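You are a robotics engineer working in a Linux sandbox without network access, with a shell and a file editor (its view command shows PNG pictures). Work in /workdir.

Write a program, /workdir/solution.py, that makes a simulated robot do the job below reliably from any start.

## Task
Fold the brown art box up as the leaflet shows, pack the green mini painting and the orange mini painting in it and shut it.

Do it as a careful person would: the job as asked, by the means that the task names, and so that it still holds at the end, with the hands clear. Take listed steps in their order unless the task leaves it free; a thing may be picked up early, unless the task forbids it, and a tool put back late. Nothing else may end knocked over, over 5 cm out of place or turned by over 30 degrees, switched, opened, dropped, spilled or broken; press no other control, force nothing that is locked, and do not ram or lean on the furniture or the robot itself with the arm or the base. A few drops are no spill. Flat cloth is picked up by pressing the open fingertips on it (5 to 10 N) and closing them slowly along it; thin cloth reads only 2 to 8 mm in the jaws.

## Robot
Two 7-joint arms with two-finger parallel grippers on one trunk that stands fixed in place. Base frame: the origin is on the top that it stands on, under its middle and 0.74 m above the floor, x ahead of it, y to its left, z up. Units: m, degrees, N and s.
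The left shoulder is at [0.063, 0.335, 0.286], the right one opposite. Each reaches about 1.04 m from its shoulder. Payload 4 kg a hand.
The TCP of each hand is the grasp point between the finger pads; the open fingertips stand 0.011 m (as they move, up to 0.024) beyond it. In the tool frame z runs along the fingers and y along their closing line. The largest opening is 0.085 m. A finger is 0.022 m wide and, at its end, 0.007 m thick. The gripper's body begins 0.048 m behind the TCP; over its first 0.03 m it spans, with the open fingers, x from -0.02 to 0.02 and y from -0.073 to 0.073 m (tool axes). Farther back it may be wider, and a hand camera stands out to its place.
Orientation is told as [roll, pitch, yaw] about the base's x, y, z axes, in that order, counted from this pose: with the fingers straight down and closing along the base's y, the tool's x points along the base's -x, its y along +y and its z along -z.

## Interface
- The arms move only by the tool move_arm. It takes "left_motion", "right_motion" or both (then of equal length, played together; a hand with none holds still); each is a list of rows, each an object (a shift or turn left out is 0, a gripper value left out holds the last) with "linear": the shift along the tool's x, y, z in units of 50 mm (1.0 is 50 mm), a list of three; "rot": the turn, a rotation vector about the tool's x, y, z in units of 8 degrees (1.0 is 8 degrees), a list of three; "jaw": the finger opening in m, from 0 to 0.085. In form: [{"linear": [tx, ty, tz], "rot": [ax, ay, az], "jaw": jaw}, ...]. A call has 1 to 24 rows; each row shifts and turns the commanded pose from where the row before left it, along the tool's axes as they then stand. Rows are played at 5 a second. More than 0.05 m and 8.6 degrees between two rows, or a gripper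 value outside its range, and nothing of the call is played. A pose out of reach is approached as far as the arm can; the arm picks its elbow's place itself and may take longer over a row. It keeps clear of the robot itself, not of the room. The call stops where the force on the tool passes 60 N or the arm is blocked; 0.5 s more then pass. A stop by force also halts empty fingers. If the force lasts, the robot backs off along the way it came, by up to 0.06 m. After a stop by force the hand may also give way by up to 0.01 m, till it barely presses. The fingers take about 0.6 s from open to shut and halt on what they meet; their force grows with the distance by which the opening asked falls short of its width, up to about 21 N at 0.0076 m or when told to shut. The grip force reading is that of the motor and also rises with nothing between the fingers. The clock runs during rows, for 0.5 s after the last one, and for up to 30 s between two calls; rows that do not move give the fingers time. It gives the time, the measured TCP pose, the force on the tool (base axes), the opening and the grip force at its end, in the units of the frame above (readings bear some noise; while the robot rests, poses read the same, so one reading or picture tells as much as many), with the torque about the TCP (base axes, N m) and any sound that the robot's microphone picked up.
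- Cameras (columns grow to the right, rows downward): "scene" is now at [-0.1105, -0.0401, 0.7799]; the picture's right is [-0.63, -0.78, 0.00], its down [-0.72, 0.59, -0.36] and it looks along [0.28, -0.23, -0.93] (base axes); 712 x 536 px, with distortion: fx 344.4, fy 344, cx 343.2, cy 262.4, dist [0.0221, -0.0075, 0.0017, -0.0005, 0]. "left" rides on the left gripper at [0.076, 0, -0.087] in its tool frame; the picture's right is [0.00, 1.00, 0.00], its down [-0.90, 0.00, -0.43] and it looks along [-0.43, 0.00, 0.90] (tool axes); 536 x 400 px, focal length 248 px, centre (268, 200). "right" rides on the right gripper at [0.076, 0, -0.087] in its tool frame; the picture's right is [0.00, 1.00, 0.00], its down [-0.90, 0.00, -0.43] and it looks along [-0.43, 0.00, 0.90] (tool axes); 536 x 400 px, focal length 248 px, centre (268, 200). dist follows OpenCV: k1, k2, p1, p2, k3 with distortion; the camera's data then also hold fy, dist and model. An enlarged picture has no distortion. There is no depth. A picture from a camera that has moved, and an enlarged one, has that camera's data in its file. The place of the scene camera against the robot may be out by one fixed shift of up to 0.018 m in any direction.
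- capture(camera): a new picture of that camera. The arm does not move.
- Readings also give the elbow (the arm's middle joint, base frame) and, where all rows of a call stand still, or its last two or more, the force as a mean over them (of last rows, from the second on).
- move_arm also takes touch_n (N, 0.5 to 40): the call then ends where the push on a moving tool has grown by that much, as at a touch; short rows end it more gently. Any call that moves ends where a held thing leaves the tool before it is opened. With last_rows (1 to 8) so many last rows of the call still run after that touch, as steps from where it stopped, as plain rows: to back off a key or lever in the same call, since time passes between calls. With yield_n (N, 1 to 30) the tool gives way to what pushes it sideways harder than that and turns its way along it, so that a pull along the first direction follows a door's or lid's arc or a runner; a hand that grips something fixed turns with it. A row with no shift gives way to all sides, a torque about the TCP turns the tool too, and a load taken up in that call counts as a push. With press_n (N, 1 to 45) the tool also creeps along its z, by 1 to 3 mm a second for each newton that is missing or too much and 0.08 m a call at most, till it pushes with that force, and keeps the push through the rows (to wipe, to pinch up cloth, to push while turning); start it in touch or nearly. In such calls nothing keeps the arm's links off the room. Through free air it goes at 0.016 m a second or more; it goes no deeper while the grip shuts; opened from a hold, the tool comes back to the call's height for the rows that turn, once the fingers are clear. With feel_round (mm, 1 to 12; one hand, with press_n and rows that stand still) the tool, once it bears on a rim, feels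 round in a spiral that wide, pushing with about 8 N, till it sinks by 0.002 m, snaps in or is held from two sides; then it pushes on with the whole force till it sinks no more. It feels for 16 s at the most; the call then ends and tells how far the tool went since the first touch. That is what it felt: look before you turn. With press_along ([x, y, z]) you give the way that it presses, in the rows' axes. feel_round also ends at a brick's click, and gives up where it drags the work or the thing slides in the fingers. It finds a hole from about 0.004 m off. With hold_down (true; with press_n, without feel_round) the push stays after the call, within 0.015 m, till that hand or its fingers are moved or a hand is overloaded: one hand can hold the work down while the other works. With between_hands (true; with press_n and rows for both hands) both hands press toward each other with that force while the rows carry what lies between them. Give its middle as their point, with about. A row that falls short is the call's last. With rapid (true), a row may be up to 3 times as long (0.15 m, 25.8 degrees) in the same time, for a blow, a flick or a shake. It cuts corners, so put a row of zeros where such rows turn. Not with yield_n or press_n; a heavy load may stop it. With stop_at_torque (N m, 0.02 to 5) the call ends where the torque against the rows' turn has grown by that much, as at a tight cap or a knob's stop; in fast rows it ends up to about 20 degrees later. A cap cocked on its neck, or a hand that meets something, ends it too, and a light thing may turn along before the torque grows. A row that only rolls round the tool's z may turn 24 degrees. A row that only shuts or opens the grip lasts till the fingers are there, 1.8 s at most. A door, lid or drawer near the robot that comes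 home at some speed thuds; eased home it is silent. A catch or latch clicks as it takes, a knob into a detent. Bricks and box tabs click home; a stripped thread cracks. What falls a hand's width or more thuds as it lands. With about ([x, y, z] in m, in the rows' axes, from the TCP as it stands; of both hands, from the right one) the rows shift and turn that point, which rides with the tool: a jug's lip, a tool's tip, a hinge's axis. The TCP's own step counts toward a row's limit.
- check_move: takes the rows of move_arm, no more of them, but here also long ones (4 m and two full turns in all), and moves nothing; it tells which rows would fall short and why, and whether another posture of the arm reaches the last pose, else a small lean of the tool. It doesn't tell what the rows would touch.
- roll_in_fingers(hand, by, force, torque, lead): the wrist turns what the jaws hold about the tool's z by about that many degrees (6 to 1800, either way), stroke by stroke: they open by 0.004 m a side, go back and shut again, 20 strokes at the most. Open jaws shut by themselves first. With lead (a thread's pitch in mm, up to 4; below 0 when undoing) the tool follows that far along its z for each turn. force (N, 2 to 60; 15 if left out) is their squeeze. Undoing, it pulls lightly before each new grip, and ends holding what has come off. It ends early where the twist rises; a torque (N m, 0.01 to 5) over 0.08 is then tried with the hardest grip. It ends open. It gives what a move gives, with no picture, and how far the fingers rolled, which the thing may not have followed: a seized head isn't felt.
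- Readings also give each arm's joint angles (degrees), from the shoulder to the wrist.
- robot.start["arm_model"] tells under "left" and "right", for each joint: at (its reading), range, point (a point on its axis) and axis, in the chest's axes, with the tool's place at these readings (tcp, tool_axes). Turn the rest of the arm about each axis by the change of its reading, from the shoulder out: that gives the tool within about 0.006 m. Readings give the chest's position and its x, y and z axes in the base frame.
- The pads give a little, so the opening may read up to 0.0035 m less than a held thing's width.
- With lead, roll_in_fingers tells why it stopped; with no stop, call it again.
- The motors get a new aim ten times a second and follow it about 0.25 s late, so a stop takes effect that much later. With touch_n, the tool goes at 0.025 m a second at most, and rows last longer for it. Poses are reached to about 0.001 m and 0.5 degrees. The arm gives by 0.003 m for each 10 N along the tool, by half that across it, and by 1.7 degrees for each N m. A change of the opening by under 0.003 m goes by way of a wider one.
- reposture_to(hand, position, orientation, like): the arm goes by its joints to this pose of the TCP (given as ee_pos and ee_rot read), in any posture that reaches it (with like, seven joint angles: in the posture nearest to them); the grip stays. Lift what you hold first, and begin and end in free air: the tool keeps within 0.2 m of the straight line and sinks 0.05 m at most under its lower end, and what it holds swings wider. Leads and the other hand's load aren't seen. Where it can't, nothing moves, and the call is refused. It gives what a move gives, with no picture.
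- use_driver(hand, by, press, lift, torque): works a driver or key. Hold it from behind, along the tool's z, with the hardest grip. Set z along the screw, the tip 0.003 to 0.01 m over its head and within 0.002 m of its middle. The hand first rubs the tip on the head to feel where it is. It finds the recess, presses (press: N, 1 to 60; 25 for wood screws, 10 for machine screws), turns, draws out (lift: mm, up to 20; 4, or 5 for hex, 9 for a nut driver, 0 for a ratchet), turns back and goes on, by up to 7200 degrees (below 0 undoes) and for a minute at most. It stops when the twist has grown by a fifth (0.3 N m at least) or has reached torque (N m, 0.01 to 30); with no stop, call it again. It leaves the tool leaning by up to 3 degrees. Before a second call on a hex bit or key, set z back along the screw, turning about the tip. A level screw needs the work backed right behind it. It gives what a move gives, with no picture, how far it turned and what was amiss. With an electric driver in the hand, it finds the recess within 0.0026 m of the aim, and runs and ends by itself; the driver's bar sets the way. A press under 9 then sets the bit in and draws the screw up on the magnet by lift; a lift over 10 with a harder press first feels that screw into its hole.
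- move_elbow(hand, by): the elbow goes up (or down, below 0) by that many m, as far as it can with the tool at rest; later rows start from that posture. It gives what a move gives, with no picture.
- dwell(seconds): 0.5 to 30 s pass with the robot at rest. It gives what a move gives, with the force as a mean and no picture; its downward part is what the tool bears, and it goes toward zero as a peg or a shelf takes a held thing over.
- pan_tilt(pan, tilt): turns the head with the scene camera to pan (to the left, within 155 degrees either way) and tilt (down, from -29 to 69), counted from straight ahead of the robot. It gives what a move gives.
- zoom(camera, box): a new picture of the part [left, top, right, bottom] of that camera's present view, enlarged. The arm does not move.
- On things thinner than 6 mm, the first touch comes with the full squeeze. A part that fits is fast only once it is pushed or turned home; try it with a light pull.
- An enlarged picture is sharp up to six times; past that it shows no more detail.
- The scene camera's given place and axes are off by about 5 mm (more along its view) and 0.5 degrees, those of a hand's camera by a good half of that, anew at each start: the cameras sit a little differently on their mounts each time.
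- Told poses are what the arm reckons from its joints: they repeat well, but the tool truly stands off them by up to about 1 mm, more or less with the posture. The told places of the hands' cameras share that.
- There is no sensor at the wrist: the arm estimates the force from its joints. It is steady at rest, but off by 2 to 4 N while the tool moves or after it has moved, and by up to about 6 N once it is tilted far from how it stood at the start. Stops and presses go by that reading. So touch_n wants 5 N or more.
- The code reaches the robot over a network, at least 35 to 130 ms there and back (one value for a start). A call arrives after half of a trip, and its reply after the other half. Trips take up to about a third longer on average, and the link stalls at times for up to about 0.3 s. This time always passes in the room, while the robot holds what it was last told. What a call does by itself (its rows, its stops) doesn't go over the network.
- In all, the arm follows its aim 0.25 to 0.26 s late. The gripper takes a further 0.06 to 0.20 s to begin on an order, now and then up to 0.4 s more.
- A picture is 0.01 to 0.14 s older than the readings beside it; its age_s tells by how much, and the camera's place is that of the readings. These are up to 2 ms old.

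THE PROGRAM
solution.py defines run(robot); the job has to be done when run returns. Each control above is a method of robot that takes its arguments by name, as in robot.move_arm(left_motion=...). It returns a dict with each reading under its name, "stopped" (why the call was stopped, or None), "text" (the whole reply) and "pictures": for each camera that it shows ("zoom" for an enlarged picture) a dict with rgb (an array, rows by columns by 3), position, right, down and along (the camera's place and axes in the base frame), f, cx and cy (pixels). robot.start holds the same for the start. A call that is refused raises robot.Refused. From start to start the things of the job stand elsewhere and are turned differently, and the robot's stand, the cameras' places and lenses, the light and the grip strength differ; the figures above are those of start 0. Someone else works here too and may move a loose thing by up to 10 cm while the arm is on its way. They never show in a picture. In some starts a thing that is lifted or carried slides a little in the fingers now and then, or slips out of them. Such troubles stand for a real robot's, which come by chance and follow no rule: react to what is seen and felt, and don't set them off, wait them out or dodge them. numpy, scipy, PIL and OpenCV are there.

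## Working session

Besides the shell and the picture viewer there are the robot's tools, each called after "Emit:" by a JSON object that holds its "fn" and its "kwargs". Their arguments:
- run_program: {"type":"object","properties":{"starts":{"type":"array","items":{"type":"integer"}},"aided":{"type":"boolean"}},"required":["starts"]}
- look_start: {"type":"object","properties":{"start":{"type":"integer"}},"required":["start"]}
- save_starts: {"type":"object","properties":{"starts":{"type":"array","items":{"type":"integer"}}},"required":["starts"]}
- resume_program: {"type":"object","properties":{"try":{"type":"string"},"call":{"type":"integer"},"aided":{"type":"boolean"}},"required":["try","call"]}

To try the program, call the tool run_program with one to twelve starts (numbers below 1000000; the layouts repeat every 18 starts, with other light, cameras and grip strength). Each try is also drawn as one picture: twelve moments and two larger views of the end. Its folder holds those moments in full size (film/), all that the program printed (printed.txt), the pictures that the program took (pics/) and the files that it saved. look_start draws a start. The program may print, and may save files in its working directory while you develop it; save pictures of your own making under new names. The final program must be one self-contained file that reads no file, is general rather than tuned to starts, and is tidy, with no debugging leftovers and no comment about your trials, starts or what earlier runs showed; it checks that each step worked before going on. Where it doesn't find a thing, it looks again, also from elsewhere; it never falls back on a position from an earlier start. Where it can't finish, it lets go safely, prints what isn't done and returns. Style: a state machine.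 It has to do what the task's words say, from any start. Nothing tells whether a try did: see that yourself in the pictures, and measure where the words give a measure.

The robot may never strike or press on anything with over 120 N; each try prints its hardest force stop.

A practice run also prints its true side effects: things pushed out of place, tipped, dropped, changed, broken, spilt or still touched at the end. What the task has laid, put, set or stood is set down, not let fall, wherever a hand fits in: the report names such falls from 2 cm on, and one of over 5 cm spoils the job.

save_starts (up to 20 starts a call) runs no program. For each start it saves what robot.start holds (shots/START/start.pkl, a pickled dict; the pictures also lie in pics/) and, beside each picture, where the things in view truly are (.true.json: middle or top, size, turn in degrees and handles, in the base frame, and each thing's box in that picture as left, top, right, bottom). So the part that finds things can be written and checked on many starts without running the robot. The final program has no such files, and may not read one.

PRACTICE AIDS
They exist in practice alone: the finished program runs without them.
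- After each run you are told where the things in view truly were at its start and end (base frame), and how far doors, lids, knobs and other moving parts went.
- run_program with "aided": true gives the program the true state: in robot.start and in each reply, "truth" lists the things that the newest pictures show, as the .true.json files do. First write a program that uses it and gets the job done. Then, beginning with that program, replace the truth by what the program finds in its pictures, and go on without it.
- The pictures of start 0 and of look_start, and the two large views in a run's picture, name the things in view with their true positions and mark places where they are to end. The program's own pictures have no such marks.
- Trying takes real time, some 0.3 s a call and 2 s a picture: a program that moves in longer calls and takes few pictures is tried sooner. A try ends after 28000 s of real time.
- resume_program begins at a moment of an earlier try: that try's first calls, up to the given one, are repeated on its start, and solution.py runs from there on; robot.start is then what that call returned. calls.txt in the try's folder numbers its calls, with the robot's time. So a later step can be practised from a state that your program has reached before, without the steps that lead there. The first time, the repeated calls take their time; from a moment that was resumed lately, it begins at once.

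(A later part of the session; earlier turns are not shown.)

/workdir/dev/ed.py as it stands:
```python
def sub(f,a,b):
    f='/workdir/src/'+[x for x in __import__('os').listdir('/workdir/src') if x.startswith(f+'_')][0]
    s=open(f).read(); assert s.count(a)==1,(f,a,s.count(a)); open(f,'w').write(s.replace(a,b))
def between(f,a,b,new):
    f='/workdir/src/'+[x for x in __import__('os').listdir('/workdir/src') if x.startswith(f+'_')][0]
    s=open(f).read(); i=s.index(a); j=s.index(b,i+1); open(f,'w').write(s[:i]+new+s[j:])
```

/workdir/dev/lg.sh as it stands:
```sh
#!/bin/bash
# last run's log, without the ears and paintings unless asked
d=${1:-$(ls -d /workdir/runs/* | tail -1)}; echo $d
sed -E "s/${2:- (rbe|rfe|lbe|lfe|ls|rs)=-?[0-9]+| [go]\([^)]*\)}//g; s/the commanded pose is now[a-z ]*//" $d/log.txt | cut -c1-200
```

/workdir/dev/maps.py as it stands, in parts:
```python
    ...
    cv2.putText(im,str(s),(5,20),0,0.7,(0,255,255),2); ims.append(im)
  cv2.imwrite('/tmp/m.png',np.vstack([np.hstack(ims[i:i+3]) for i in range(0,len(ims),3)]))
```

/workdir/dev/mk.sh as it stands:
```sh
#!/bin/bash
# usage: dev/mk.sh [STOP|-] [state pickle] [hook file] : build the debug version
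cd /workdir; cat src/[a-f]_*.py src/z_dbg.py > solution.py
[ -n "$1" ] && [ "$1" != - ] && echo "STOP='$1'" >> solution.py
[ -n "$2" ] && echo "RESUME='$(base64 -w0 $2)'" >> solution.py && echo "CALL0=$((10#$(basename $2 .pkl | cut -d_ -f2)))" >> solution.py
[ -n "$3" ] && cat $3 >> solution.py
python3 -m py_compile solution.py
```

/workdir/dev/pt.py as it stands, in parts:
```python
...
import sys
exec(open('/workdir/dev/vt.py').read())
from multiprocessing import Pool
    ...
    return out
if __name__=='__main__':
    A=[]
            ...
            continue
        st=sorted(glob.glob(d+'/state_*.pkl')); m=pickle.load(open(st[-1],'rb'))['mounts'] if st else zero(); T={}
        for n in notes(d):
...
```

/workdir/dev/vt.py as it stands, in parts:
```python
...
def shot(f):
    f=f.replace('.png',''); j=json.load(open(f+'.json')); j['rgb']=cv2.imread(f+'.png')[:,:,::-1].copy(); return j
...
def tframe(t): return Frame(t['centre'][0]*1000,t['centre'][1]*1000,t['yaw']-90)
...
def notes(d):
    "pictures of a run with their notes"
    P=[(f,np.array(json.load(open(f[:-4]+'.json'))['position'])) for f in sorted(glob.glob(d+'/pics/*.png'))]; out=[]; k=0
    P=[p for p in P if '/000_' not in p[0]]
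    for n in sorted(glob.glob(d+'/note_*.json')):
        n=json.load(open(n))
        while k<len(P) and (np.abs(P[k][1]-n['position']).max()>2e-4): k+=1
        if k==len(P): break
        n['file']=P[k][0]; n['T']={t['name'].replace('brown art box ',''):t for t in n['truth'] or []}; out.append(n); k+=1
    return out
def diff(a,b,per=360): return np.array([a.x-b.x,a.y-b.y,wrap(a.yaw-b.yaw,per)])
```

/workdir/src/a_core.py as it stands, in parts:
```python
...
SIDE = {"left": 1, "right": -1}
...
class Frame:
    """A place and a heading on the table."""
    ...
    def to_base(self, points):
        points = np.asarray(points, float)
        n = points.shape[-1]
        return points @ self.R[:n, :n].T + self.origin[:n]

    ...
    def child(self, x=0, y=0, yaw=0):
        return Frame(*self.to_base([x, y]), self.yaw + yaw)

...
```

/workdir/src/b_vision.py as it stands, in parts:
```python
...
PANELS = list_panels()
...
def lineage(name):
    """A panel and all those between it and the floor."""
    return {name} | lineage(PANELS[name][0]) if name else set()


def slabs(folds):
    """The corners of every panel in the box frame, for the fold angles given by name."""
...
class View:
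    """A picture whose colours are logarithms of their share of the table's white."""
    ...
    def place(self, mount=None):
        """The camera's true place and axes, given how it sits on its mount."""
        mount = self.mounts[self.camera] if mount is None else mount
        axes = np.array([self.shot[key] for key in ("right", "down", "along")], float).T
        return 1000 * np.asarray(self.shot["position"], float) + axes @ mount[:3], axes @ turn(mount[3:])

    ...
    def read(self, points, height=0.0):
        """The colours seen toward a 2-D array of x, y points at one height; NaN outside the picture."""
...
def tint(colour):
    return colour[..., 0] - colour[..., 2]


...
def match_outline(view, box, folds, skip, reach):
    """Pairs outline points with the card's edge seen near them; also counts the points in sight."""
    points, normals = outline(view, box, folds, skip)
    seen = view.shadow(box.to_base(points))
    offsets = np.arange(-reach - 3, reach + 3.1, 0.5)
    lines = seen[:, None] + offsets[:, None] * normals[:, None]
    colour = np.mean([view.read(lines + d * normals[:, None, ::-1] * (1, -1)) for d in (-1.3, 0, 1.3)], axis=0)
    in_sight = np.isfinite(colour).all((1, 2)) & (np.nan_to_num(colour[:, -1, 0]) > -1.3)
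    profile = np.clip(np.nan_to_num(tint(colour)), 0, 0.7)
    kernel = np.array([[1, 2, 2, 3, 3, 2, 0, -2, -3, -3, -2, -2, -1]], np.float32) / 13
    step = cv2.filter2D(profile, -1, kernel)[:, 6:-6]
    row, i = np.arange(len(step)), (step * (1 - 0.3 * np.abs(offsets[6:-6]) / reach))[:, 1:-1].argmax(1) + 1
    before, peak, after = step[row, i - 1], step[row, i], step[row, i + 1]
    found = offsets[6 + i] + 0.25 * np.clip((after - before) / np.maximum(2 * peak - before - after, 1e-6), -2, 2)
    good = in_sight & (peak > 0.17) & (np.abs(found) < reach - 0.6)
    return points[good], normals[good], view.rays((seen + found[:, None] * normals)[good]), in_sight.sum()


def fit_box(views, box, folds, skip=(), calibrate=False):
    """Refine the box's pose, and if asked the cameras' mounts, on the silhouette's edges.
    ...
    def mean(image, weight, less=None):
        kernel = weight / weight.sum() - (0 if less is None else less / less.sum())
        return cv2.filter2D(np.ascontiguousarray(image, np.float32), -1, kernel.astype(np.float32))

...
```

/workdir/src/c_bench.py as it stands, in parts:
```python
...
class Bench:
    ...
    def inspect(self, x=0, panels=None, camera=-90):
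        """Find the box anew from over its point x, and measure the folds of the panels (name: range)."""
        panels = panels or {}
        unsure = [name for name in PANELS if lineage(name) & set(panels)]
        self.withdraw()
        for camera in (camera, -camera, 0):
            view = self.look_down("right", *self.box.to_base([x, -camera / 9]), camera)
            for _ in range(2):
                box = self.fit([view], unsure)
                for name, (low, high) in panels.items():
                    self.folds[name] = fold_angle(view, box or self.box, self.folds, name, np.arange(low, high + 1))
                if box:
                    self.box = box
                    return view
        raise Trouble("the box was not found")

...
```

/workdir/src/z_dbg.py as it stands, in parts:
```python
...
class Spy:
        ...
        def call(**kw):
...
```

Emit:
{"fn": "resume_program", "kwargs": {"try": "044_start2", "call": 152, "aided": true}}

```text
start 2: the program ran to its end; ended at 398 s after 82 calls; force stops 0; side effects: none; picture: runs/045_start2/film.png
truly, at the start (base frame, m): brown art box middle [0.233, -0.123, 0.002], turned 120.0 degrees; green mini painting middle [0.259, -0.344, 0.008], turned 53.0 degrees; brown art box inside top [0.231, -0.124, 0.003], turned 120.0 degrees; orange mini painting middle [0.178, 0.122, 0.008], turned 95.0 degrees; brown art box inner wall middle [0.351, -0.054, 0.002], turned to 0.0 degrees (shut 90.0, open 0.0); brown art box wall top middle [0.33, -0.066, 0.002], turned to -0.0 degrees (shut 90.0, open 0.0); brown art box front wall middle [0.309, -0.079, 0.002], turned to -0.0 degrees (shut 90.0, open 0.0); brown art box left front ear middle [0.36, -0.162, 0.002], turned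 to -0.0 degrees (shut 90.0, open 0.0); brown art box right front ear middle [0.261, 0.007, 0.002], turned to -0.0 degrees (shut 90.0, open 0.0); brown art box left side middle [0.282, -0.208, 0.002], turned to 0.0 degrees (shut 90.0, open 0.0); brown art box right side middle [0.183, -0.038, 0.002], turned to 0.0 degrees (shut 90.0, open 0.0); brown art box back wall middle [0.156, -0.168, 0.002], turned to -0.0 degrees (shut 90.0, open 0.0); brown art box left back ear middle [0.206, -0.252, 0.002], turned to 0.0 degrees (shut 90.0, open 0.0); brown art box right back ear middle [0.108, -0.083, 0.002], turned to 0.0 degrees (shut 90.0, open 0.0); brown art box lid middle [0.085, -0.21, 0.002], turned to -0.0 degrees (shut 90.0, open 0.0); brown art box left lid wing middle [0.127, -0.287, 0.002], turned to 0.0 degrees (shut 90.0, open 0.0)
truly, at the end (base frame, m): brown art box middle [0.328, -0.123, 0.002], turned 92.0 degrees; green mini painting middle [0.259, -0.344, 0.008], turned 53.0 degrees; brown art box inside top [0.326, -0.123, 0.003], turned 92.0 degrees; orange mini painting middle [0.178, 0.122, 0.008], turned 95.0 degrees; brown art box wall top middle [0.391, -0.121, 0.045], turned to 90.8 degrees (shut 90.0, open 0.0); brown art box inner wall middle [0.387, -0.122, 0.023], turned to 88.2 degrees (shut 90.0, open 0.0); brown art box right side middle [0.325, -0.047, 0.023], turned to 89.2 degrees (shut 90.0, open 0.0); brown art box front wall middle [0.395, -0.121, 0.023], turned to 89.3 degrees (shut 90.0, open 0.0); brown art box right back ear middle [0.262, -0.073, 0.023], turned to 88.7 degrees (shut 90.0, open 0.0); brown art box right front ear middle [0.39, -0.072, 0.023], turned to 89.5 degrees (shut 90.0, open 0.0); brown art box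 left back ear middle [0.267, -0.178, 0.023], turned to 91.5 degrees (shut 90.0, open 0.0); brown art box left side middle [0.33, -0.2, 0.023], turned to 89.6 degrees (shut 90.0, open 0.0); brown art box back wall middle [0.239, -0.126, 0.002], turned to 0.0 degrees (shut 90.0, open 0.0); brown art box lid middle [0.156, -0.129, 0.002], turned to -0.1 degrees (shut 90.0, open 0.0); yellow t-shirt middle [0.244, 0.363, 0.022], its own corners (two of the hem, then the upper outer ends) [[0.294, 0.386, 0.003], [0.24, 0.357, 0.002], [0.212, 0.425, 0.001], [0.288, 0.248, 0.002]], the middle of its top edge [0.199, 0.328, 0.002], 22% lying open; brown art box right lid wing middle [0.151, -0.041, 0.002], turned to 0.0 degrees (shut 90.0, open 0.0)
truly, parts that move: brown art box inner wall turns from 90 (shut) to 0 (open) degrees: 0 at the start, 0 to 112.6 on the way, 88.2 at the end; brown art box wall top turns from 90 (shut) to 0 (open) degrees: -0 at the start, -0 to 98.6 on the way, 90.8 at the end; brown art box front wall turns from 90 (shut) to 0 (open) degrees: -0 at the start, -0 to 90.7 on the way, 89.3 at the end; brown art box left front ear turns from 90 (shut) to 0 (open) degrees: -0 at the start, -0 to 92.7 on the way, 89.5 at the end; brown art box right front ear turns from 90 (shut) to 0 (open) degrees: -0 at the start, -0 to 94.2 on the way, 89.5 at the end; brown art box left side turns from 90 (shut) to 0 (open) degrees: 0 at the start, 0 to 90.2 on the way, 89.6 at the end; brown art box right side turns from 90 (shut) to 0 (open) degrees: 0 at the start, 0 to 90.7 on the way, 89.2 at the end; brown art box back wall turns from 90 (shut) to 0 (open) degrees: -0 at the start, -0 to 0.5 on the way, 0 at the end
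stopped at move_forward
```

```bash
cd /workdir; dev/lg.sh
```

```text
/workdir/runs/045_start2
lock_front call 152 t 321
   saw 325.6,-120.5,1.8 front wall=50 | true fw=51 iw=2 wt=56 box 326,-122,2 t0
     @ 163 press:739 r [113.1   1.   82.3] F[-1.  -1.7 -0.2] w84.7 fw=51 iw=2 wt=56 box 326,-123,2 t0
     @ 165 gather_front:852 r [83.   1.4 55. ] F[ 0.3 -1.4  0.3] w84.7 fw=51 iw=2 wt=56 box 326,-123,2 t0
     @ 167 gather_front:853 r [48.1  0.9 78.2] F[ 3.  -0.2 -1.6] w85.1 fw=88 iw=1 wt=55 box 326,-123,2 t0
     @ 169 gather_front:855 r [61.7  1.2 73.8] F[ 3.  -0.5  1.4] w60.3 fw=89 iw=1 wt=55 box 326,-123,2 t0
     @ 171 gather_front:855 r [69.3  0.6 69.5] F[ 2.3 -1.4  0.2] w44.8 fw=90 iw=1 wt=55 box 326,-123,2 t0
     @ 173 gather_front:855 r [68.8  1.4 61.8] F[ 3.  -0.1  3.3] w44.8 fw=90 iw=2 wt=59 box 326,-123,2 t0
     @ 175 gather_front:855 r [68.4  1.2 52.2] F[ 2.7 -0.5  1.5] w46.2 fw=89 iw=4 wt=72 box 326,-123,2 t0
     @ 177 gather_front:855 r [66.5  0.8 51.6] F[1.7 0.3 0.3] w41.4 fw=91 iw=5 wt=80 box 326,-123,2 t0
     @ 179 gather_front:855 r [64.6  0.9 50.4] F[ 1.2 -1.3  2.9] w38.1 fw=91 iw=7 wt=91 box 326,-123,2 t0
     @ 181 gather_front:855 r [62.6  1.2 49.5] F[ 0.1 -1.   4.8] w34.0 fw=91 iw=12 wt=98 box 326,-123,2 t0
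   stopped stopped in row 3 (right hand): the held thing left the tool; _front:1307>gather_front:855
     @ 183 gather_front:855 r [62.3  1.4 49. ] F[-0.2  0.   1.7] w31.1 fw=88 iw=27 wt=96 box 328,-123,2 t0
     @ 185 gather_front:855 r [62.2  0.9 48.3] F[2.3 1.6 2.7] w31.4 fw=88 iw=28 wt=97 box 328,-123,2 t0
     @ 187 gather_front:855 r [60.6  0.8 46.6] F[3.  1.2 3. ] w28.1 fw=89 iw=38 wt=98 box 328,-123,2 t0
     @ 189 gather_front:855 r [58.8  0.8 45. ] F[2.9 0.9 2. ] w24.8 fw=89 iw=48 wt=98 box 328,-123,2 t0
     @ 191 gather_front:858 r [59.8  0.9 43.5] F[1.1 0.8 6.3] w22.6 fw=90 iw=58 wt=98 box 328,-123,2 t0
     @ 193 gather_front:858 r [58.1  1.  44. ] F[-3.  -0.4 10.7] w23.3 fw=91 iw=62 wt=94 box 328,-123,2 t0
     @ 195 gather_front:858 r [59.5  0.9 44.7] F[-0.4  0.6 10.7] w20.4 fw=91 iw=78 wt=83 box 328,-123,2 t0
     @ 197 gather_front:858 r [62.8  0.9 45.6] F[ 1.6 -0.2 12.5] w14.4 fw=91 iw=103 wt=69 box 328,-123,2 t0
     @ 199 gather_front:858 r [65.   0.8 45.9] F[3.  0.6 9.9] w10.0 fw=91 iw=111 wt=69 box 328,-123,2 t0
     @ 201 gather_front:858 r [66.2  1.  45.7] F[ 1.6 -0.2  9.4] w9.2 fw=90 iw=112 wt=68 box 328,-123,2 t0
     @ 203 gather_front:858 r [66.7  0.9 45.7] F[1.1 0.2 8.4] w9.6 fw=90 iw=113 wt=67 box 328,-123,2 t0
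     @ 205 gather_front:858 r [66.2  0.9 45.6] F[2.5 0.8 8.5] w9.2 fw=90 iw=110 wt=70 box 328,-123,2 t0
     @ 207 gather_front:858 r [65.1  0.7 45.5] F[-0.1  0.8 10. ] w10.0 fw=91 iw=108 wt=72 box 328,-123,2 t0
     @ 209 gather_front:858 r [66.1  0.7 45.3] F[1.7 0.9 8.8] w9.6 fw=90 iw=108 wt=72 box 328,-123,2 t0
     @ 211 gather_front:859 r [63.7  0.6 43.2] F[ 0.9  1.  -0.2] w29.6 fw=90 iw=104 wt=75 box 328,-123,2 t0
     @ 213 click_tabs:864 r [63.7  0.6 43.2] F[0.7 0.9 0. ] w29.6 fw=90 iw=103 wt=76 box 328,-123,2 t0
     @ 215 pinch_front:876 r [66.3 -0.1 44.1] F[ 3.9  1.  -0.4] w9.6 fw=90 iw=103 wt=77 box 328,-124,2 t0
     @ 217 click_tabs:866 r [66.2 -0.1 43.9] F[-2.1 -3.1 25.9] w9.6 fw=90 iw=102 wt=78 box 328,-124,2 t0
     @ 219 click_tabs:867 r [66.2 -0.3 44.3] F[ 3.6  1.  -0.6] w9.6 fw=90 iw=102 wt=78 box 328,-124,2 t0
     @ 221 click_tabs:868 r [63.9 -0.8 43.2] F[0.4 0.1 0.6] w25.2 fw=90 iw=101 wt=78 box 328,-124,2 t0
     @ 223 click_tabs:869 r [64.  -0.9 81.8] F[-0.8  0.9  0. ] w25.2 fw=90 iw=101 wt=78 box 328,-124,2 t0
     @ 225 click_tabs:870 r [63.  -0.3 83. ] F[-0.6  0.8  0.6] w0.0 fw=90 iw=101 wt=78 box 328,-124,2 t0
     @ 227 click_tabs:871 r [62.1 -0.8 72.1] F[-0.2  1.   0.7] w0.0 fw=90 iw=101 wt=78 box 328,-124,2 t0
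   heard click, click lock_front:1308>click_tabs:872
     @ 229 click_tabs:872 r [61.9 -0.5 69.8] F[-5.3 -2.7 23.6] w0.0 fw=89 iw=88 wt=90 box 328,-124,2 t0
lock_front call 229 t 388
   saw 327.4,-121.9,2.1 front wall=91 | true fw=89 iw=88 wt=91 box 328,-123,2 t0
move_forward call 234 t 398
end t 398
```

```bash
cd /workdir; dev/mk.sh - runs/045_start2/state_0234.pkl
```

```text
(no output)
```

Emit:
{"fn": "resume_program", "kwargs": {"try": "045_start2", "call": 234, "aided": true}}

```text
start 2: the program ran to its end; ended at 639 s after 127 calls; force stops 0; side effects: none; picture: runs/046_start2/film.png
truly, at the start (base frame, m): brown art box middle [0.233, -0.123, 0.002], turned 120.0 degrees; green mini painting middle [0.259, -0.344, 0.008], turned 53.0 degrees; brown art box inside top [0.231, -0.124, 0.003], turned 120.0 degrees; orange mini painting middle [0.178, 0.122, 0.008], turned 95.0 degrees; brown art box inner wall middle [0.351, -0.054, 0.002], turned to 0.0 degrees (shut 90.0, open 0.0); brown art box wall top middle [0.33, -0.066, 0.002], turned to -0.0 degrees (shut 90.0, open 0.0); brown art box front wall middle [0.309, -0.079, 0.002], turned to -0.0 degrees (shut 90.0, open 0.0); brown art box left front ear middle [0.36, -0.162, 0.002], turned to -0.0 degrees (shut 90.0, open 0.0); brown art box right front ear middle [0.261, 0.007, 0.002], turned to -0.0 degrees (shut 90.0, open 0.0); brown art box left side middle [0.282, -0.208, 0.002], turned to 0.0 degrees (shut 90.0, open 0.0); brown art box right side middle [0.183, -0.038, 0.002], turned to 0.0 degrees (shut 90.0, open 0.0); brown art box back wall middle [0.156, -0.168, 0.002], turned to -0.0 degrees (shut 90.0, open 0.0); brown art box left back ear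 middle [0.206, -0.252, 0.002], turned to 0.0 degrees (shut 90.0, open 0.0); brown art box right back ear middle [0.108, -0.083, 0.002], turned to 0.0 degrees (shut 90.0, open 0.0); brown art box lid middle [0.085, -0.21, 0.002], turned to -0.0 degrees (shut 90.0, open 0.0); brown art box left lid wing middle [0.127, -0.287, 0.002], turned to 0.0 degrees (shut 90.0, open 0.0)
truly, at the end (base frame, m): brown art box middle [0.312, -0.117, 0.002], turned 90.0 degrees; green mini painting middle [0.259, -0.344, 0.008], turned 53.0 degrees; brown art box inside top [0.311, -0.117, 0.003], turned 90.0 degrees; orange mini painting middle [0.178, 0.122, 0.008], turned 95.0 degrees; brown art box wall top middle [0.376, -0.116, 0.045], turned to 86.4 degrees (shut 90.0, open 0.0); brown art box inner wall middle [0.372, -0.116, 0.024], turned to 92.6 degrees (shut 90.0, open 0.0); brown art box front wall middle [0.379, -0.116, 0.023], turned to 89.3 degrees (shut 90.0, open 0.0); brown art box right side middle [0.312, -0.04, 0.023], turned to 89.1 degrees (shut 90.0, open 0.0); brown art box left side middle [0.313, -0.193, 0.023], turned to 89.5 degrees (shut 90.0, open 0.0); brown art box left back ear middle [0.25, -0.169, 0.023], turned to 91.2 degrees (shut 90.0, open 0.0); brown art box right back ear middle [0.248, -0.064, 0.023], turned to 88.5 degrees (shut 90.0, open 0.0); brown art box back wall middle [0.229, -0.117, 0.016], turned to 40.9 degrees (shut 90.0, open 0.0); brown art box lid middle [0.169, -0.117, 0.073], turned to 3.3 degrees (shut 90.0, open 0.0); brown art box right lid wing middle [0.178, -0.045, 0.086], turned to 90.0 degrees (shut 90.0, open 0.0); brown art box left lid wing middle [0.178, -0.189, 0.086], turned to 89.9 degrees (shut 90.0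, open 0.0); brown art box lid flap middle [0.129, -0.117, 0.132], turned to 59.5 degrees (shut 90.0, open 0.0)
truly, parts that move: brown art box inner wall turns from 90 (shut) to 0 (open) degrees: 0 at the start, 0 to 112.6 on the way, 92.6 at the end; brown art box wall top turns from 90 (shut) to 0 (open) degrees: -0 at the start, -0 to 98.1 on the way, 86.4 at the end; brown art box front wall turns from 90 (shut) to 0 (open) degrees: -0 at the start, -0 to 90.7 on the way, 89.3 at the end; brown art box left front ear turns from 90 (shut) to 0 (open) degrees: -0 at the start, -0 to 92.7 on the way, 89.5 at the end; brown art box right front ear turns from 90 (shut) to 0 (open) degrees: -0 at the start, -0 to -0 on the way, -0 at the end; brown art box left side turns from 90 (shut) to 0 (open) degrees: 0 at the start, 0 to 90 on the way, 89.5 at the end; brown art box right side turns from 90 (shut) to 0 (open) degrees: 0 at the start, 0 to 90.3 on the way, 89.1 at the end; brown art box back wall turns from 90 (shut) to 0 (open) degrees: -0 at the start, -0.2 to 90.6 on the way, 40.9 at the end
stopped at None
```

```bash
cd /workdir; dev/lg.sh "" " (rbe|rfe|lbe|lfe|ls|rs|fw|iw|wt)=-?[0-9]+"
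```

```text
/workdir/runs/046_start2
move_forward call 234 t 398
   saw 327.5,-122.0,2.0 | true box 328,-123,2 t0 g(259,-344,8,-37,t0) o(178,122,8,5,t0)
move_forward call 242 t 408
   saw 370.2,-120.2,-0.1 | true box 371,-122,0 t0 g(259,-344,8,-37,t0) o(178,122,8,5,t0)
crease_lid call 244 t 410
   saw 370.9,-120.3,-0.1 flap=0 | true box 371,-122,0 t0 g(259,-344,8,-37,t0) o(178,122,8,5,t0)
crease_lid call 260 t 444
   saw 373.4,-119.8,-0.1 flap=58 | true lf=59 box 373,-121,0 t0 g(259,-344,8,-37,t0) o(178,122,8,5,t0)
crease_lid call 264 t 455
   saw 373.4,-120.1,-0.0 left wing=62 | true lf=59 box 373,-121,0 t0 g(259,-344,8,-37,t0) o(178,122,8,5,t0)
crease_lid call 281 t 495
   saw 373.1,-120.8,0.5 left wing=94 | true rlw=1 lf=59 llw=90 box 373,-122,0 t0 g(259,-344,8,-37,t0) o(178,122,8,5,t0)
crease_lid call 286 t 505
   saw 373.1,-120.9,0.5 right wing=25 | true rlw=1 lf=59 llw=90 box 373,-122,0 t0 g(259,-344,8,-37,t0) o(178,122,8,5,t0)
crease_lid call 301 t 538
   saw 372.5,-121.4,-0.3 right wing=91 | true rlw=90 lf=59 llw=90 box 372,-123,-1 t0 g(259,-344,8,-37,t0) o(178,122,8,5,t0)
crease_lid call 305 t 546
move_inward call 305 t 546
   saw 372.1,-122.1,-0.3 | true rlw=90 llw=90 box 372,-123,-1 t0 g(259,-344,8,-37,t0) o(178,122,8,5,t0)
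raise_back call 307 t 548
   saw 372.2,-121.1,-0.6 back wall=0 | true rlw=90 llw=90 box 372,-123,-1 t0 g(259,-344,8,-37,t0) o(178,122,8,5,t0)
raise_back call 324 t 586
   saw 365.9,-120.3,-0.6 back wall=48 | true bw=42 rlw=90 l=4 lf=60 llw=90 box 374,-122,-1 t0 g(259,-344,8,-37,t0) o(178,122,8,5,t0)
move_back call 329 t 595
   saw 366.4,-120.8,-0.5 | true bw=42 rlw=90 l=4 lf=60 llw=90 box 374,-122,-1 t0 g(259,-344,8,-37,t0) o(178,122,8,5,t0)
move_back call 337 t 606
   saw 303.1,-115.4,0.3 | true bw=41 rlw=90 l=3 lf=60 llw=90 box 312,-117,0 t0 g(259,-344,8,-37,t0) o(178,122,8,5,t0)
move_back call 345 t 617
   saw 303.3,-115.5,0.2 | true bw=41 rlw=90 l=3 lf=60 llw=90 box 312,-117,0 t0 g(259,-344,8,-37,t0) o(178,122,8,5,t0)
move_back call 353 t 628
   saw 303.3,-114.8,-0.1 | true bw=41 rlw=90 l=3 lf=60 llw=90 box 312,-116,0 t0 g(259,-344,8,-37,t0) o(178,122,8,5,t0)
move_back call 361 t 639
end t 639
```

```bash
cd /workdir; cat > dev/ov.py <<'E'
"overlay: ov.py run call... draws the true model (green) and the fit from the state (red)"
import sys
exec(open('/workdir/dev/vt.py').read())
NAMES={'lid flap':'flap','left lid wing':'left wing','right lid wing':'right wing'}
def true_folds(T):
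    o={}
    for k,v in T.items():
        if 'now' in v:
            k=NAMES.get(k,k); k=k.replace('left','L').replace('right','left').replace('L','right'); o[k]=v['now']
    return o
def true_box(T):
    return tframe(T['brown art box'])
def pix(v,P):
    eye,ax=v.place(); r=(P-eye)@ax; s=v.shot
    return np.c_[s['cx']-.5+s['f']*r[:,0]/r[:,2],s['cy']-.5+s['f']*r[:,1]/r[:,2]]
def draw(v,im,box,folds,col,sc):
    for n,c in slabs(folds).items():
        q=(pix(v,box.to_base(c))+.5)*sc-.5; k=len(q)//2
        for f in(q[:k],q[k:]): cv2.polylines(im,[np.round(f*16).astype(np.int32)],True,col,1,cv2.LINE_AA,4)
def load(d):
    st=sorted(glob.glob(d+'/state_*.pkl')); S=pickle.load(open(st[-1],'rb')); T={}; N=notes(d)
    for n in N: T={**T,**n['T']}; n['TT']=T; n['view']=None
    return N,S
def view(n,S):
    sh=shot(n['file']); sh['position']=np.array(sh['position'])+S['arms'][0].get(n['cam'],0)/1000
    return View(n['cam'],sh,S['mounts'])
if __name__=='__main__':
    N,S=load(sys.argv[1]); ims=[]
    for c in map(int,sys.argv[2:]):
        n=min(N,key=lambda n:abs(n['call']-c)); v=view(n,S); im=cv2.resize(cv2.imread(n['file']),None,fx=2,fy=2,interpolation=cv2.INTER_CUBIC)
        raw=im.copy(); draw(v,im,true_box(n['TT']),true_folds(n['TT']),(0,255,0),2); ims.append(np.vstack([raw,im])); print(n['call'],n['file'],true_folds(n['TT']))
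    cv2.imwrite('/tmp/m.png',np.hstack(ims))
E
python3 dev/ov.py runs/046_start2 328
```

```text
329 runs/046_start2/pics/380_right.png {'left back ear': 88.8, 'right back ear': 91.4, 'wall top': 89.5, 'left side': 89.1, 'back wall': 41.6, 'right side': 89.5, 'inner wall': 89.5, 'front wall': 89.3, 'right front ear': 89.5, 'lid': 4.0, 'left wing': 90.1, 'right wing': 90.0, 'flap': 59.7}
```

View /tmp/m.png

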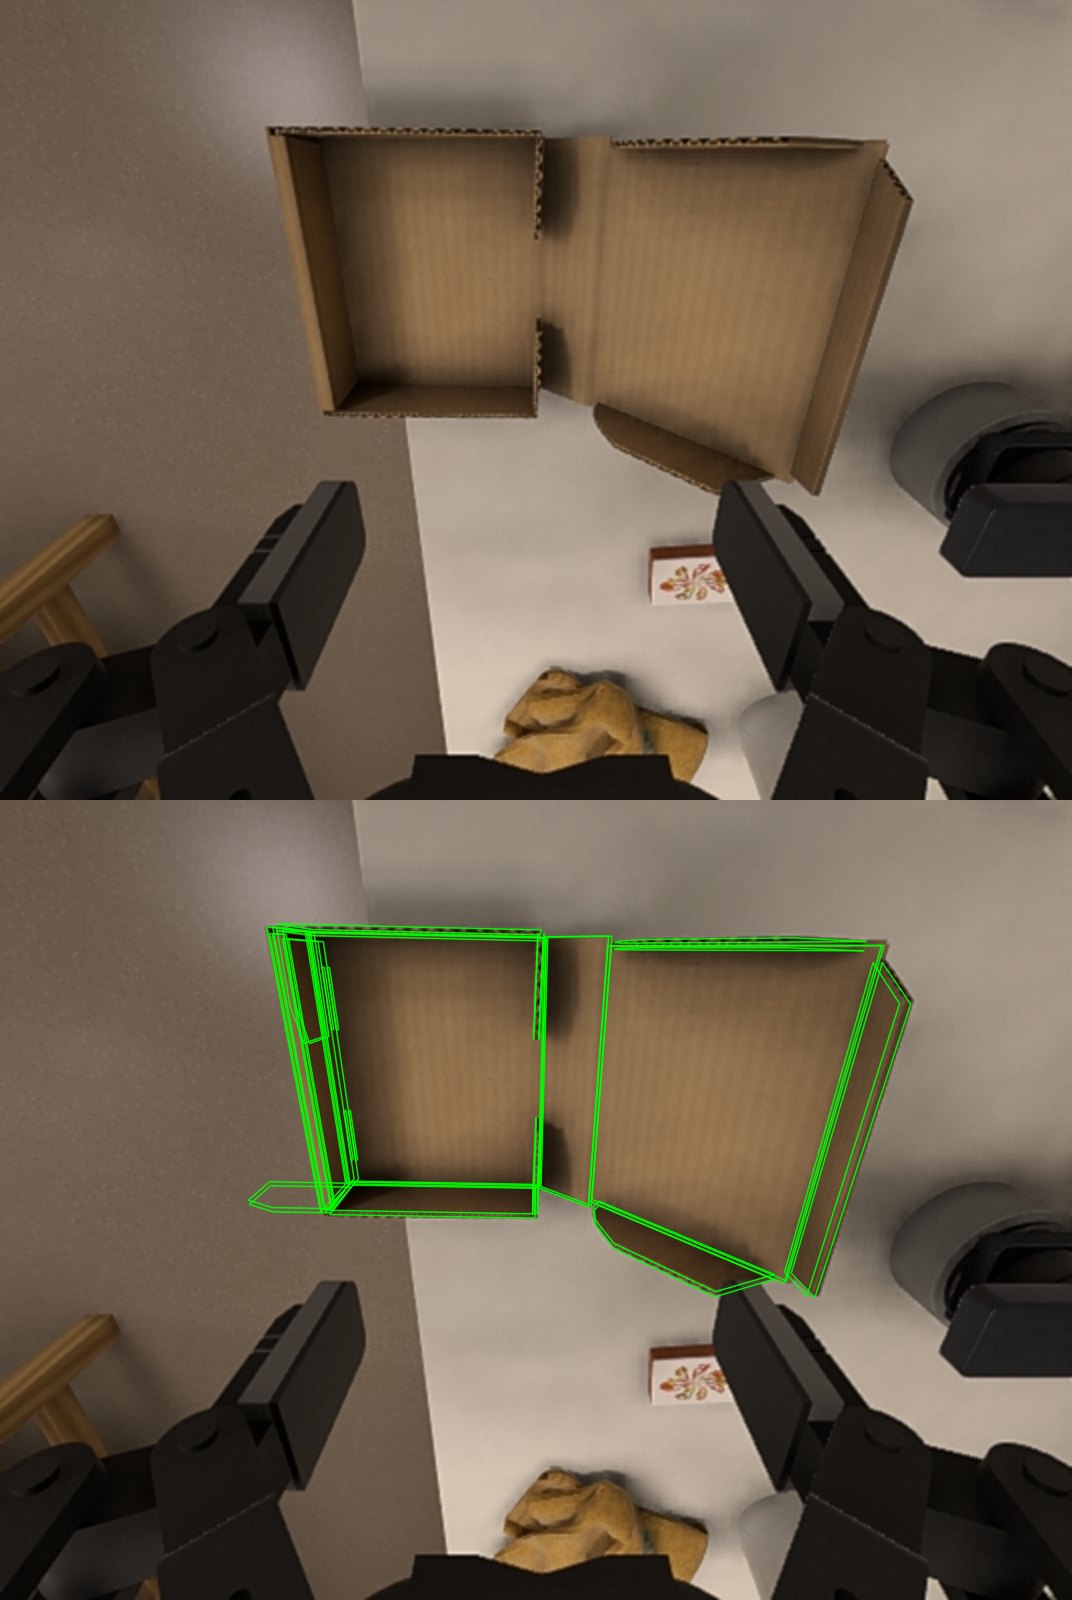

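```bash
cd /workdir; python3 - <<'E'
import sys; sys.argv=['x']
exec(open('dev/ov.py').read().split("if __name__")[0])
N,S=load('runs/046_start2')
for c in (307,329,345):
    n=min(N,key=lambda n:abs(n['call']-c)); v=view(n,S); B=true_box(n['TT'])
    xs=np.arange(56,84,1.5); P=B.to_base(np.stack(np.meshgrid(xs,np.arange(-40,40,4.),indexing='ij'),-1)); C=v.read(P,46).mean(1)
    print(c,B); print(xs); print(tint(C)); print(C[:,0])
S=pickle.load(open('runs/046_start2/state_0324.pkl','rb')); print(S['folds'])
n=min(N,key=lambda n:abs(n['call']-329)); v=view(n,S)
un=[k for k in PANELS if 'back wall' in lineage(k)]
B=Frame(*S['box'])
for r in (10,5,3):
    p,nn,rays,cnt=match_outline(v,B,S['folds'],un,r); print(r,cnt,len(p),(nn[:,0]>0.7).sum(),(nn[:,0]<-0.7).sum())
print(fit_box([v],B,S['folds'],un))
E
```

```text
307 (372.0, -123.0) mm, -1.0 degrees
[56.  57.5 59.  60.5 62.  63.5 65.  66.5 68.  69.5 71.  72.5 74.  75.5 77.  78.5 80.  81.5 83. ]
[0.7  0.77 0.72 0.43 0.43 0.45 0.44 0.42 0.31 0.18 0.13 0.12 0.13 0.13 0.13 0.13 0.13 0.13 0.13]
[-0.87 -0.92 -0.8  -0.35 -0.23 -0.19 -0.17 -0.22 -0.28 -0.35 -0.37 -0.37 -0.37 -0.37 -0.38 -0.38 -0.39 -0.39 -0.39]
329 (374.0, -122.0) mm, -1.0 degrees
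[56.  57.5 59.  60.5 62.  63.5 65.  66.5 68.  69.5 71.  72.5 74.  75.5 77.  78.5 80.  81.5 83. ]
[0.75 0.81 0.77 0.43 0.43 0.44 0.43 0.41 0.31 0.19 0.13 0.13 0.13 0.12 0.13 0.13 0.13 0.13 0.13]
[-0.84 -0.9  -0.8  -0.35 -0.21 -0.17 -0.16 -0.2  -0.26 -0.34 -0.36 -0.37 -0.37 -0.36 -0.37 -0.37 -0.38 -0.38 -0.38]
345 (312.0, -117.0) mm, 0.0 degrees
[56.  57.5 59.  60.5 62.  63.5 65.  66.5 68.  69.5 71.  72.5 74.  75.5 77.  78.5 80.  81.5 83. ]
[0.77 0.87 0.74 0.43 0.44 0.45 0.44 0.39 0.14 0.01 0.04 0.13 0.13 0.14 0.14 0.14 0.14 0.14 0.15]
[-0.86 -0.92 -0.74 -0.29 -0.19 -0.15 -0.15 -0.22 -0.05  0.09 -0.1  -0.37 -0.35 -0.35 -0.35 -0.36 -0.35 -0.36 -0.36]
{'left front ear': 89, 'left back ear': 89, 'left side': 88, 'right front ear': 89, 'right back ear': 89, 'right side': 88, 'front wall': 89, 'wall top': 83, 'inner wall': 96, 'flap': 58.0, 'left wing': 94.0, 'right wing': 91.0, 'back wall': 44, 'lid': 3}
10 163 163 87 4
5 163 131 58 4
3 163 94 26 0
((365.9, -120.3) mm, -0.6 degrees, np.float64(0.7668711656441718))
```

```bash
cd /workdir; cat > dev/bt.py <<'E'
"box fit over the inspect pictures of runs"
import sys
exec(open('/workdir/dev/ov.py').read().split("if __name__")[0])
rng=np.random.default_rng(0); R={}
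for d in sys.argv[1:]:
    N,S=load(d)
    for n in N:
        if 'inspect' not in n.get('where','') or 'brown art box' not in n['T']: continue
        v=view(n,S); F=true_folds(n['TT']); t=n['T']['brown art box']; B=true_box(n['TT'])
        if F.get('front wall',0)>80: F.update({f'{h} front ear':89 for h in SIDE})
        st=n['where'].split(':')[0]
        if F.get('back wall',0)>10: un=[k for k in PANELS if 'back wall' in lineage(k)]
        else: un=[]
        for k in range(2):
            g=B.child(*rng.uniform(-6,6,2),rng.uniform(-1.5,1.5)); b,a=fit_box([v],g,F,un)
            R.setdefault((d[-11:],st),[]).append(np.r_[diff(b,B),a])
for k,v in R.items():
    v=np.array(v); print(*k,len(v),'mean',v.mean(0),'sd',v.std(0)[:3],'max',np.abs(v-np.median(v,0)).max(0)[:3],'minagree',v[:,3].min().round(2))
E
python3 dev/bt.py runs/046_start2 runs/043_start2 runs/041_start8 runs/042_start10; sed -i 's/np.nan_to_num(tint(colour)), 0, 0.7)/np.nan_to_num(tint(colour)), 0, 0.48)/' src/b_vision.py; echo; python3 dev/bt.py runs/046_start2 runs/043_start2 runs/041_start8 runs/042_start10
```

```text
/046_start2 move_forward 4 mean [-2.65  0.28 -0.31  0.82] sd [3.54 0.45 0.04] max [8.08 0.65 0.06] minagree 0.64
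/046_start2 crease_lid 12 mean [-0.22  0.47  0.02  0.84] sd [2.32 0.3  0.32] max [8.27 0.61 0.48] minagree 0.62
/046_start2 move_inward 2 mean [-7.81  0.76  0.4   0.77] sd [0. 0. 0.] max [0. 0. 0.] minagree 0.77
/046_start2 raise_back 4 mean [-1.74  0.76  0.54  0.88] sd [3.49 0.19 0.02] max [7.86 0.24 0.04] minagree 0.79
/046_start2 move_back 8 mean [-1.91  0.71  0.04  0.97] sd [3.16 0.21 0.33] max [7.24 0.39 0.5 ] minagree 0.93
/043_start2 tuck_ears 8 mean [-0.23  0.33  0.04  0.87] sd [0.42 0.19 0.15] max [0.52 0.29 0.35] minagree 0.81
/043_start2 lock_front 10 mean [-0.16  0.42 -0.14  0.91] sd [0.38 0.36 0.18] max [0.65 0.74 0.41] minagree 0.82
/041_start8 place_blank 18 mean [-0.76  0.98  0.17  0.83] sd [0.52 0.26 0.35] max [0.95 0.46 0.69] minagree 0.75
/041_start8 calibrate_left 2 mean [-0.08  1.36 -0.12  0.79] sd [0. 0. 0.] max [0. 0. 0.] minagree 0.79
042_start10 place_blank 6 mean [ 0.79  0.85 -0.68  0.87] sd [0.53 0.69 0.12] max [1.12 1.29 0.25] minagree 0.82
042_start10 calibrate_left 2 mean [ 0.75  0.07 -0.69  0.82] sd [0. 0. 0.] max [0. 0. 0.] minagree 0.82
042_start10 raise_sides 24 mean [ 1.09  0.72 -0.62  0.86] sd [0.41 0.31 0.11] max [1.   0.71 0.18] minagree 0.82

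/046_start2 move_forward 4 mean [-0.56  0.33 -0.31  0.9 ] sd [0.13 0.38 0.05] max [0.14 0.38 0.05] minagree 0.88
/046_start2 crease_lid 12 mean [0.45 0.48 0.02 0.87] sd [0.25 0.3  0.31] max [0.45 0.6  0.49] minagree 0.86
/046_start2 move_inward 2 mean [0.24 0.7  0.47 0.9 ] sd [0. 0. 0.] max [0. 0. 0.] minagree 0.9
/046_start2 raise_back 4 mean [0.34 0.74 0.53 0.85] sd [0.28 0.21 0.01] max [0.28 0.21 0.02] minagree 0.8
/046_start2 move_back 8 mean [0.21 0.69 0.04 0.96] sd [0.51 0.19 0.34] max [1.06 0.32 0.49] minagree 0.84
/043_start2 tuck_ears 8 mean [-0.23  0.33  0.04  0.87] sd [0.43 0.19 0.15] max [0.54 0.28 0.35] minagree 0.82
/043_start2 lock_front 10 mean [-0.16  0.39 -0.15  0.93] sd [0.38 0.37 0.18] max [0.64 0.73 0.41] minagree 0.82
/041_start8 place_blank 18 mean [-0.76  0.98  0.17  0.83] sd [0.52 0.26 0.35] max [0.95 0.46 0.69] minagree 0.75
/041_start8 calibrate_left 2 mean [-0.08  1.36 -0.12  0.79] sd [0. 0. 0.] max [0. 0. 0.] minagree 0.79
042_start10 place_blank 6 mean [ 0.79  0.85 -0.68  0.87] sd [0.53 0.69 0.12] max [1.12 1.29 0.25] minagree 0.82
042_start10 calibrate_left 2 mean [ 0.75  0.07 -0.69  0.82] sd [0. 0. 0.] max [0. 0. 0.] minagree 0.82
042_start10 raise_sides 24 mean [ 1.09  0.72 -0.62  0.86] sd [0.41 0.31 0.11] max [1.   0.71 0.18] minagree 0.82
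```

```bash
cd /workdir; python3 - <<'E'
exec(open('/workdir/dev/ed.py').read())
sub('c','''        unsure = [name for name in PANELS if lineage(name) & set(panels)]
''','''        loose = {*panels, "back wall"} if 10 < self.folds.get("back wall", 0) < 80 else set(panels)
        unsure = [name for name in PANELS if lineage(name) & loose]
''')
E
dev/mk.sh - runs/046_start2/state_0324.pkl
```

```text
(no output)
```

Emit:
{"fn": "resume_program", "kwargs": {"try": "046_start2", "call": 324, "aided": true}}

```text
start 2: the program ran to its end; ended at 1083 s after 2406 calls; force stops 0; side effects: none; picture: runs/047_start2/film.png
truly, at the start (base frame, m): brown art box middle [0.233, -0.123, 0.002], turned 120.0 degrees; green mini painting middle [0.259, -0.344, 0.008], turned 53.0 degrees; brown art box inside top [0.231, -0.124, 0.003], turned 120.0 degrees; orange mini painting middle [0.178, 0.122, 0.008], turned 95.0 degrees; brown art box inner wall middle [0.351, -0.054, 0.002], turned to 0.0 degrees (shut 90.0, open 0.0); brown art box wall top middle [0.33, -0.066, 0.002], turned to -0.0 degrees (shut 90.0, open 0.0); brown art box front wall middle [0.309, -0.079, 0.002], turned to -0.0 degrees (shut 90.0, open 0.0); brown art box left front ear middle [0.36, -0.162, 0.002], turned to -0.0 degrees (shut 90.0, open 0.0); brown art box right front ear middle [0.261, 0.007, 0.002], turned to -0.0 degrees (shut 90.0, open 0.0); brown art box left side middle [0.282, -0.208, 0.002], turned to 0.0 degrees (shut 90.0, open 0.0); brown art box right side middle [0.183, -0.038, 0.002], turned to 0.0 degrees (shut 90.0, open 0.0); brown art box back wall middle [0.156, -0.168, 0.002], turned to -0.0 degrees (shut 90.0, open 0.0); brown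 art box left back ear middle [0.206, -0.252, 0.002], turned to 0.0 degrees (shut 90.0, open 0.0); brown art box right back ear middle [0.108, -0.083, 0.002], turned to 0.0 degrees (shut 90.0, open 0.0); brown art box lid middle [0.085, -0.21, 0.002], turned to -0.0 degrees (shut 90.0, open 0.0); brown art box left lid wing middle [0.127, -0.287, 0.002], turned to 0.0 degrees (shut 90.0, open 0.0)
truly, at the end (base frame, m): brown art box middle [0.312, -0.116, 0.002], turned 90.0 degrees; green mini painting middle [0.306, -0.159, 0.011], turned 88.0 degrees; brown art box inside top [0.31, -0.116, 0.003], turned 90.0 degrees; orange mini painting middle [0.178, 0.122, 0.008], turned 95.0 degrees; yellow t-shirt middle [0.244, 0.363, 0.022], its own corners (two of the hem, then the upper outer ends) [[0.294, 0.386, 0.003], [0.24, 0.357, 0.002], [0.212, 0.425, 0.001], [0.288, 0.248, 0.002]], the middle of its top edge [0.199, 0.328, 0.002], 22% lying open
truly, parts that move: brown art box inner wall turns from 90 (shut) to 0 (open) degrees: 0 at the start, 0 to 90.8 on the way, 90.6 at the end; brown art box wall top turns from 90 (shut) to 0 (open) degrees: -0 at the start, -0 to 91.2 on the way, 88.4 at the end; brown art box front wall turns from 90 (shut) to 0 (open) degrees: -0 at the start, -0 to 89.4 on the way, 89.3 at the end; brown art box left front ear turns from 90 (shut) to 0 (open) degrees: -0 at the start, -0 to 89.5 on the way, 89.5 at the end; brown art box right front ear turns from 90 (shut) to 0 (open) degrees: -0 at the start, -0 to -0 on the way, -0 at the end; brown art box left side turns from 90 (shut) to 0 (open) degrees: 0 at the start, 0 to 89.6 on the way, 89.5 at the end; brown art box right side turns from 90 (shut) to 0 (open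) degrees: 0 at the start, 0 to 89.2 on the way, 89.1 at the end; brown art box back wall turns from 90 (shut) to 0 (open) degrees: -0 at the start, -0.2 to 90.6 on the way, 41.4 at the end
Trouble in pack: the green painting cannot be moved out of the way
Trouble in pack: the green painting cannot be moved out of the way
Trouble in pack: the green painting cannot be moved out of the way
Trouble in pack: the green painting cannot be moved out of the way
Trouble in pack: the green painting cannot be moved out of the way
Trouble in pack: the green painting cannot be moved out of the way
Trouble in pack: the green painting cannot be moved out of the way
stopped at None
```

```bash
cd /workdir; dev/lg.sh "" " (rbe|rfe|lbe|lfe|ls|rs|fw|iw|wt)=-?[0-9]+"
```

```text
/workdir/runs/047_start2
raise_back call 324 t 586
   saw 374.2,-120.3,-0.8 back wall=43 | true bw=42 rlw=90 l=4 lf=60 llw=90 box 374,-122,-1 t0 g(259,-344,8,-37,t0) o(178,122,8,5,t0)
move_back call 329 t 595
   saw 374.1,-120.6,-0.8 | true bw=42 rlw=90 l=4 lf=60 llw=90 box 374,-122,-1 t0 g(259,-344,8,-37,t0) o(178,122,8,5,t0)
move_back call 337 t 606
   saw 311.4,-114.8,-0.2 | true bw=41 rlw=90 l=4 lf=60 llw=90 box 312,-116,0 t0 g(259,-344,8,-37,t0) o(178,122,8,5,t0)
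pack call 339 t 608
   saw 311.5,-114.6,-0.2 | true bw=41 rlw=90 l=4 lf=60 llw=90 box 312,-116,0 t0 g(259,-344,8,-37,t0) o(178,122,8,5,t0)
   carry green Grip(hand='right', turn=0, camera=0, lean=15) (260.2, -345.5) mm, -37.0 degrees -> (308.4, -143.6) mm, -0.2 degrees | true bw=41 rlw=90 l=4 lf=60 llw=90 box 312,-116,0 t0 g(259,-344,8,-
   stopped stopped in row 11 (right hand): the force on the tool changed by as much as was asked; the pack:1376>carry:1517>carry:1098>lower_load:1081
pack call 360 t 645
   saw 311.6,-114.5,-0.1 | true bw=41 rlw=90 l=4 lf=60 llw=90 box 312,-116,0 t0 g(306,-159,11,-2,t0) o(178,122,8,5,t0)
   TROUBLE Trouble('the green painting cannot be moved out of the way')
pack call 699 t 709
   saw 311.5,-114.8,-0.3 | true bw=41 rlw=90 l=4 lf=60 llw=90 box 312,-116,0 t0 g(306,-159,11,-2,t0) o(178,122,8,5,t0)
   TROUBLE Trouble('the green painting cannot be moved out of the way')
pack call 1036 t 771
   saw 311.7,-114.8,-0.3 | true bw=41 rlw=90 l=4 lf=60 llw=90 box 312,-116,0 t0 g(306,-159,11,-2,t0) o(178,122,8,5,t0)
   TROUBLE Trouble('the green painting cannot be moved out of the way')
pack call 1374 t 835
   saw 311.7,-114.6,-0.3 | true bw=41 rlw=90 l=4 lf=60 llw=90 box 312,-116,0 t0 g(306,-159,11,-2,t0) o(178,122,8,5,t0)
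   TROUBLE Trouble('the green painting cannot be moved out of the way')
pack call 1714 t 896
   saw 311.3,-114.6,-0.2 | true bw=41 rlw=90 l=4 lf=60 llw=90 box 312,-116,0 t0 g(306,-159,11,-2,t0) o(178,122,8,5,t0)
   TROUBLE Trouble('the green painting cannot be moved out of the way')
pack call 2052 t 959
   saw 311.7,-114.8,-0.2 | true bw=41 rlw=90 l=4 lf=60 llw=90 box 312,-116,0 t0 g(306,-159,11,-2,t0) o(178,122,8,5,t0)
   TROUBLE Trouble('the green painting cannot be moved out of the way')
pack call 2392 t 1021
   saw 311.4,-114.8,-0.3 | true bw=41 rlw=90 l=4 lf=60 llw=90 box 312,-116,0 t0 g(306,-159,11,-2,t0) o(178,122,8,5,t0)
   TROUBLE Trouble('the green painting cannot be moved out of the way')
pack call 2730 t 1083
end t 1083
```

```bash
cd /workdir; grep -E "nudge|carry" runs/047_start2/moves.txt | sed 's/pack:[0-9]*>//; s/| l [^|]*//' | cut -c1-160; python3 dev/ov.py runs/047_start2 362;  python3 -c "
import cv2; im=cv2.imread('/tmp/m.png'); cv2.imwrite('/tmp/m.png',im[:800])"
```

```text
348 624 carry:1517>carry:1090 | r [ 264.9 -349.5   39.8] F[-0.1  0.6  0.3] w85.1
349 625 carry:1517>carry:1091 | r [ 264.8 -349.3   24. ] F[0.4 0.5 0.4] w85.1
350 627 carry:1517>carry:1093 | r [ 264.9 -349.3   24.2] F[0.6 0.6 0.1] w50.7
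351 631 carry:1517>carry:1096 | r [ 313.7 -144.7   75. ] F[-1.  -0.7  0.5] w50.7
352 633 carry:1517>carry:1098>lower_load:1079 | r [ 313.8 -145.1   42.2] F[ 0.1 -0.4  0.9] w50.7
353 636 carry:1517>carry:1098>lower_load:1081 | r [ 314.1 -144.5   27.1] F[-0.8 -0.4  1.6] w50.7
354 637 carry:1517>carry:1105 | r [ 314.  -144.5   27. ] F[-0.3 -0.2 -0.1] w58.1
355 638 carry:1517>carry:1106 | r [ 314.5 -144.2   47.1] F[-1.4  0.3  0.9] w58.1
356 639 carry:1517>carry:1107 | r [ 314.  -144.4   97.3] F[ 0.3  0.6 -0.4] w58.1
357 640 nudge:1119 | r [ 314.6 -103.2   86.8] F[-0.2  0.1  0. ] w0.0
358 642 nudge:1120 | r [ 314.8 -102.7   31.5] F[-1.  -0.1  0.2] w0.0
359 644 nudge:1121 | r [ 314.9 -119.8   32. ] F[-0.5  0.4  0.1] w0.0
360 645 nudge:1122 | r [ 314.6 -110.6  101.8] F[-0.5 -0.4  0.1] w0.0
362 runs/047_start2/pics/416_right.png {'flap': 59.6, 'left wing': 90.1, 'lid': 3.5, 'right wing': 90.0, 'left back ear': 88.7, 'back wall': 41.4, 'right back ear': 91.3, 'wall top': 88.4, 'left side': 89.1, 'right side': 89.5, 'inner wall': 90.6, 'front wall': 89.3}
```

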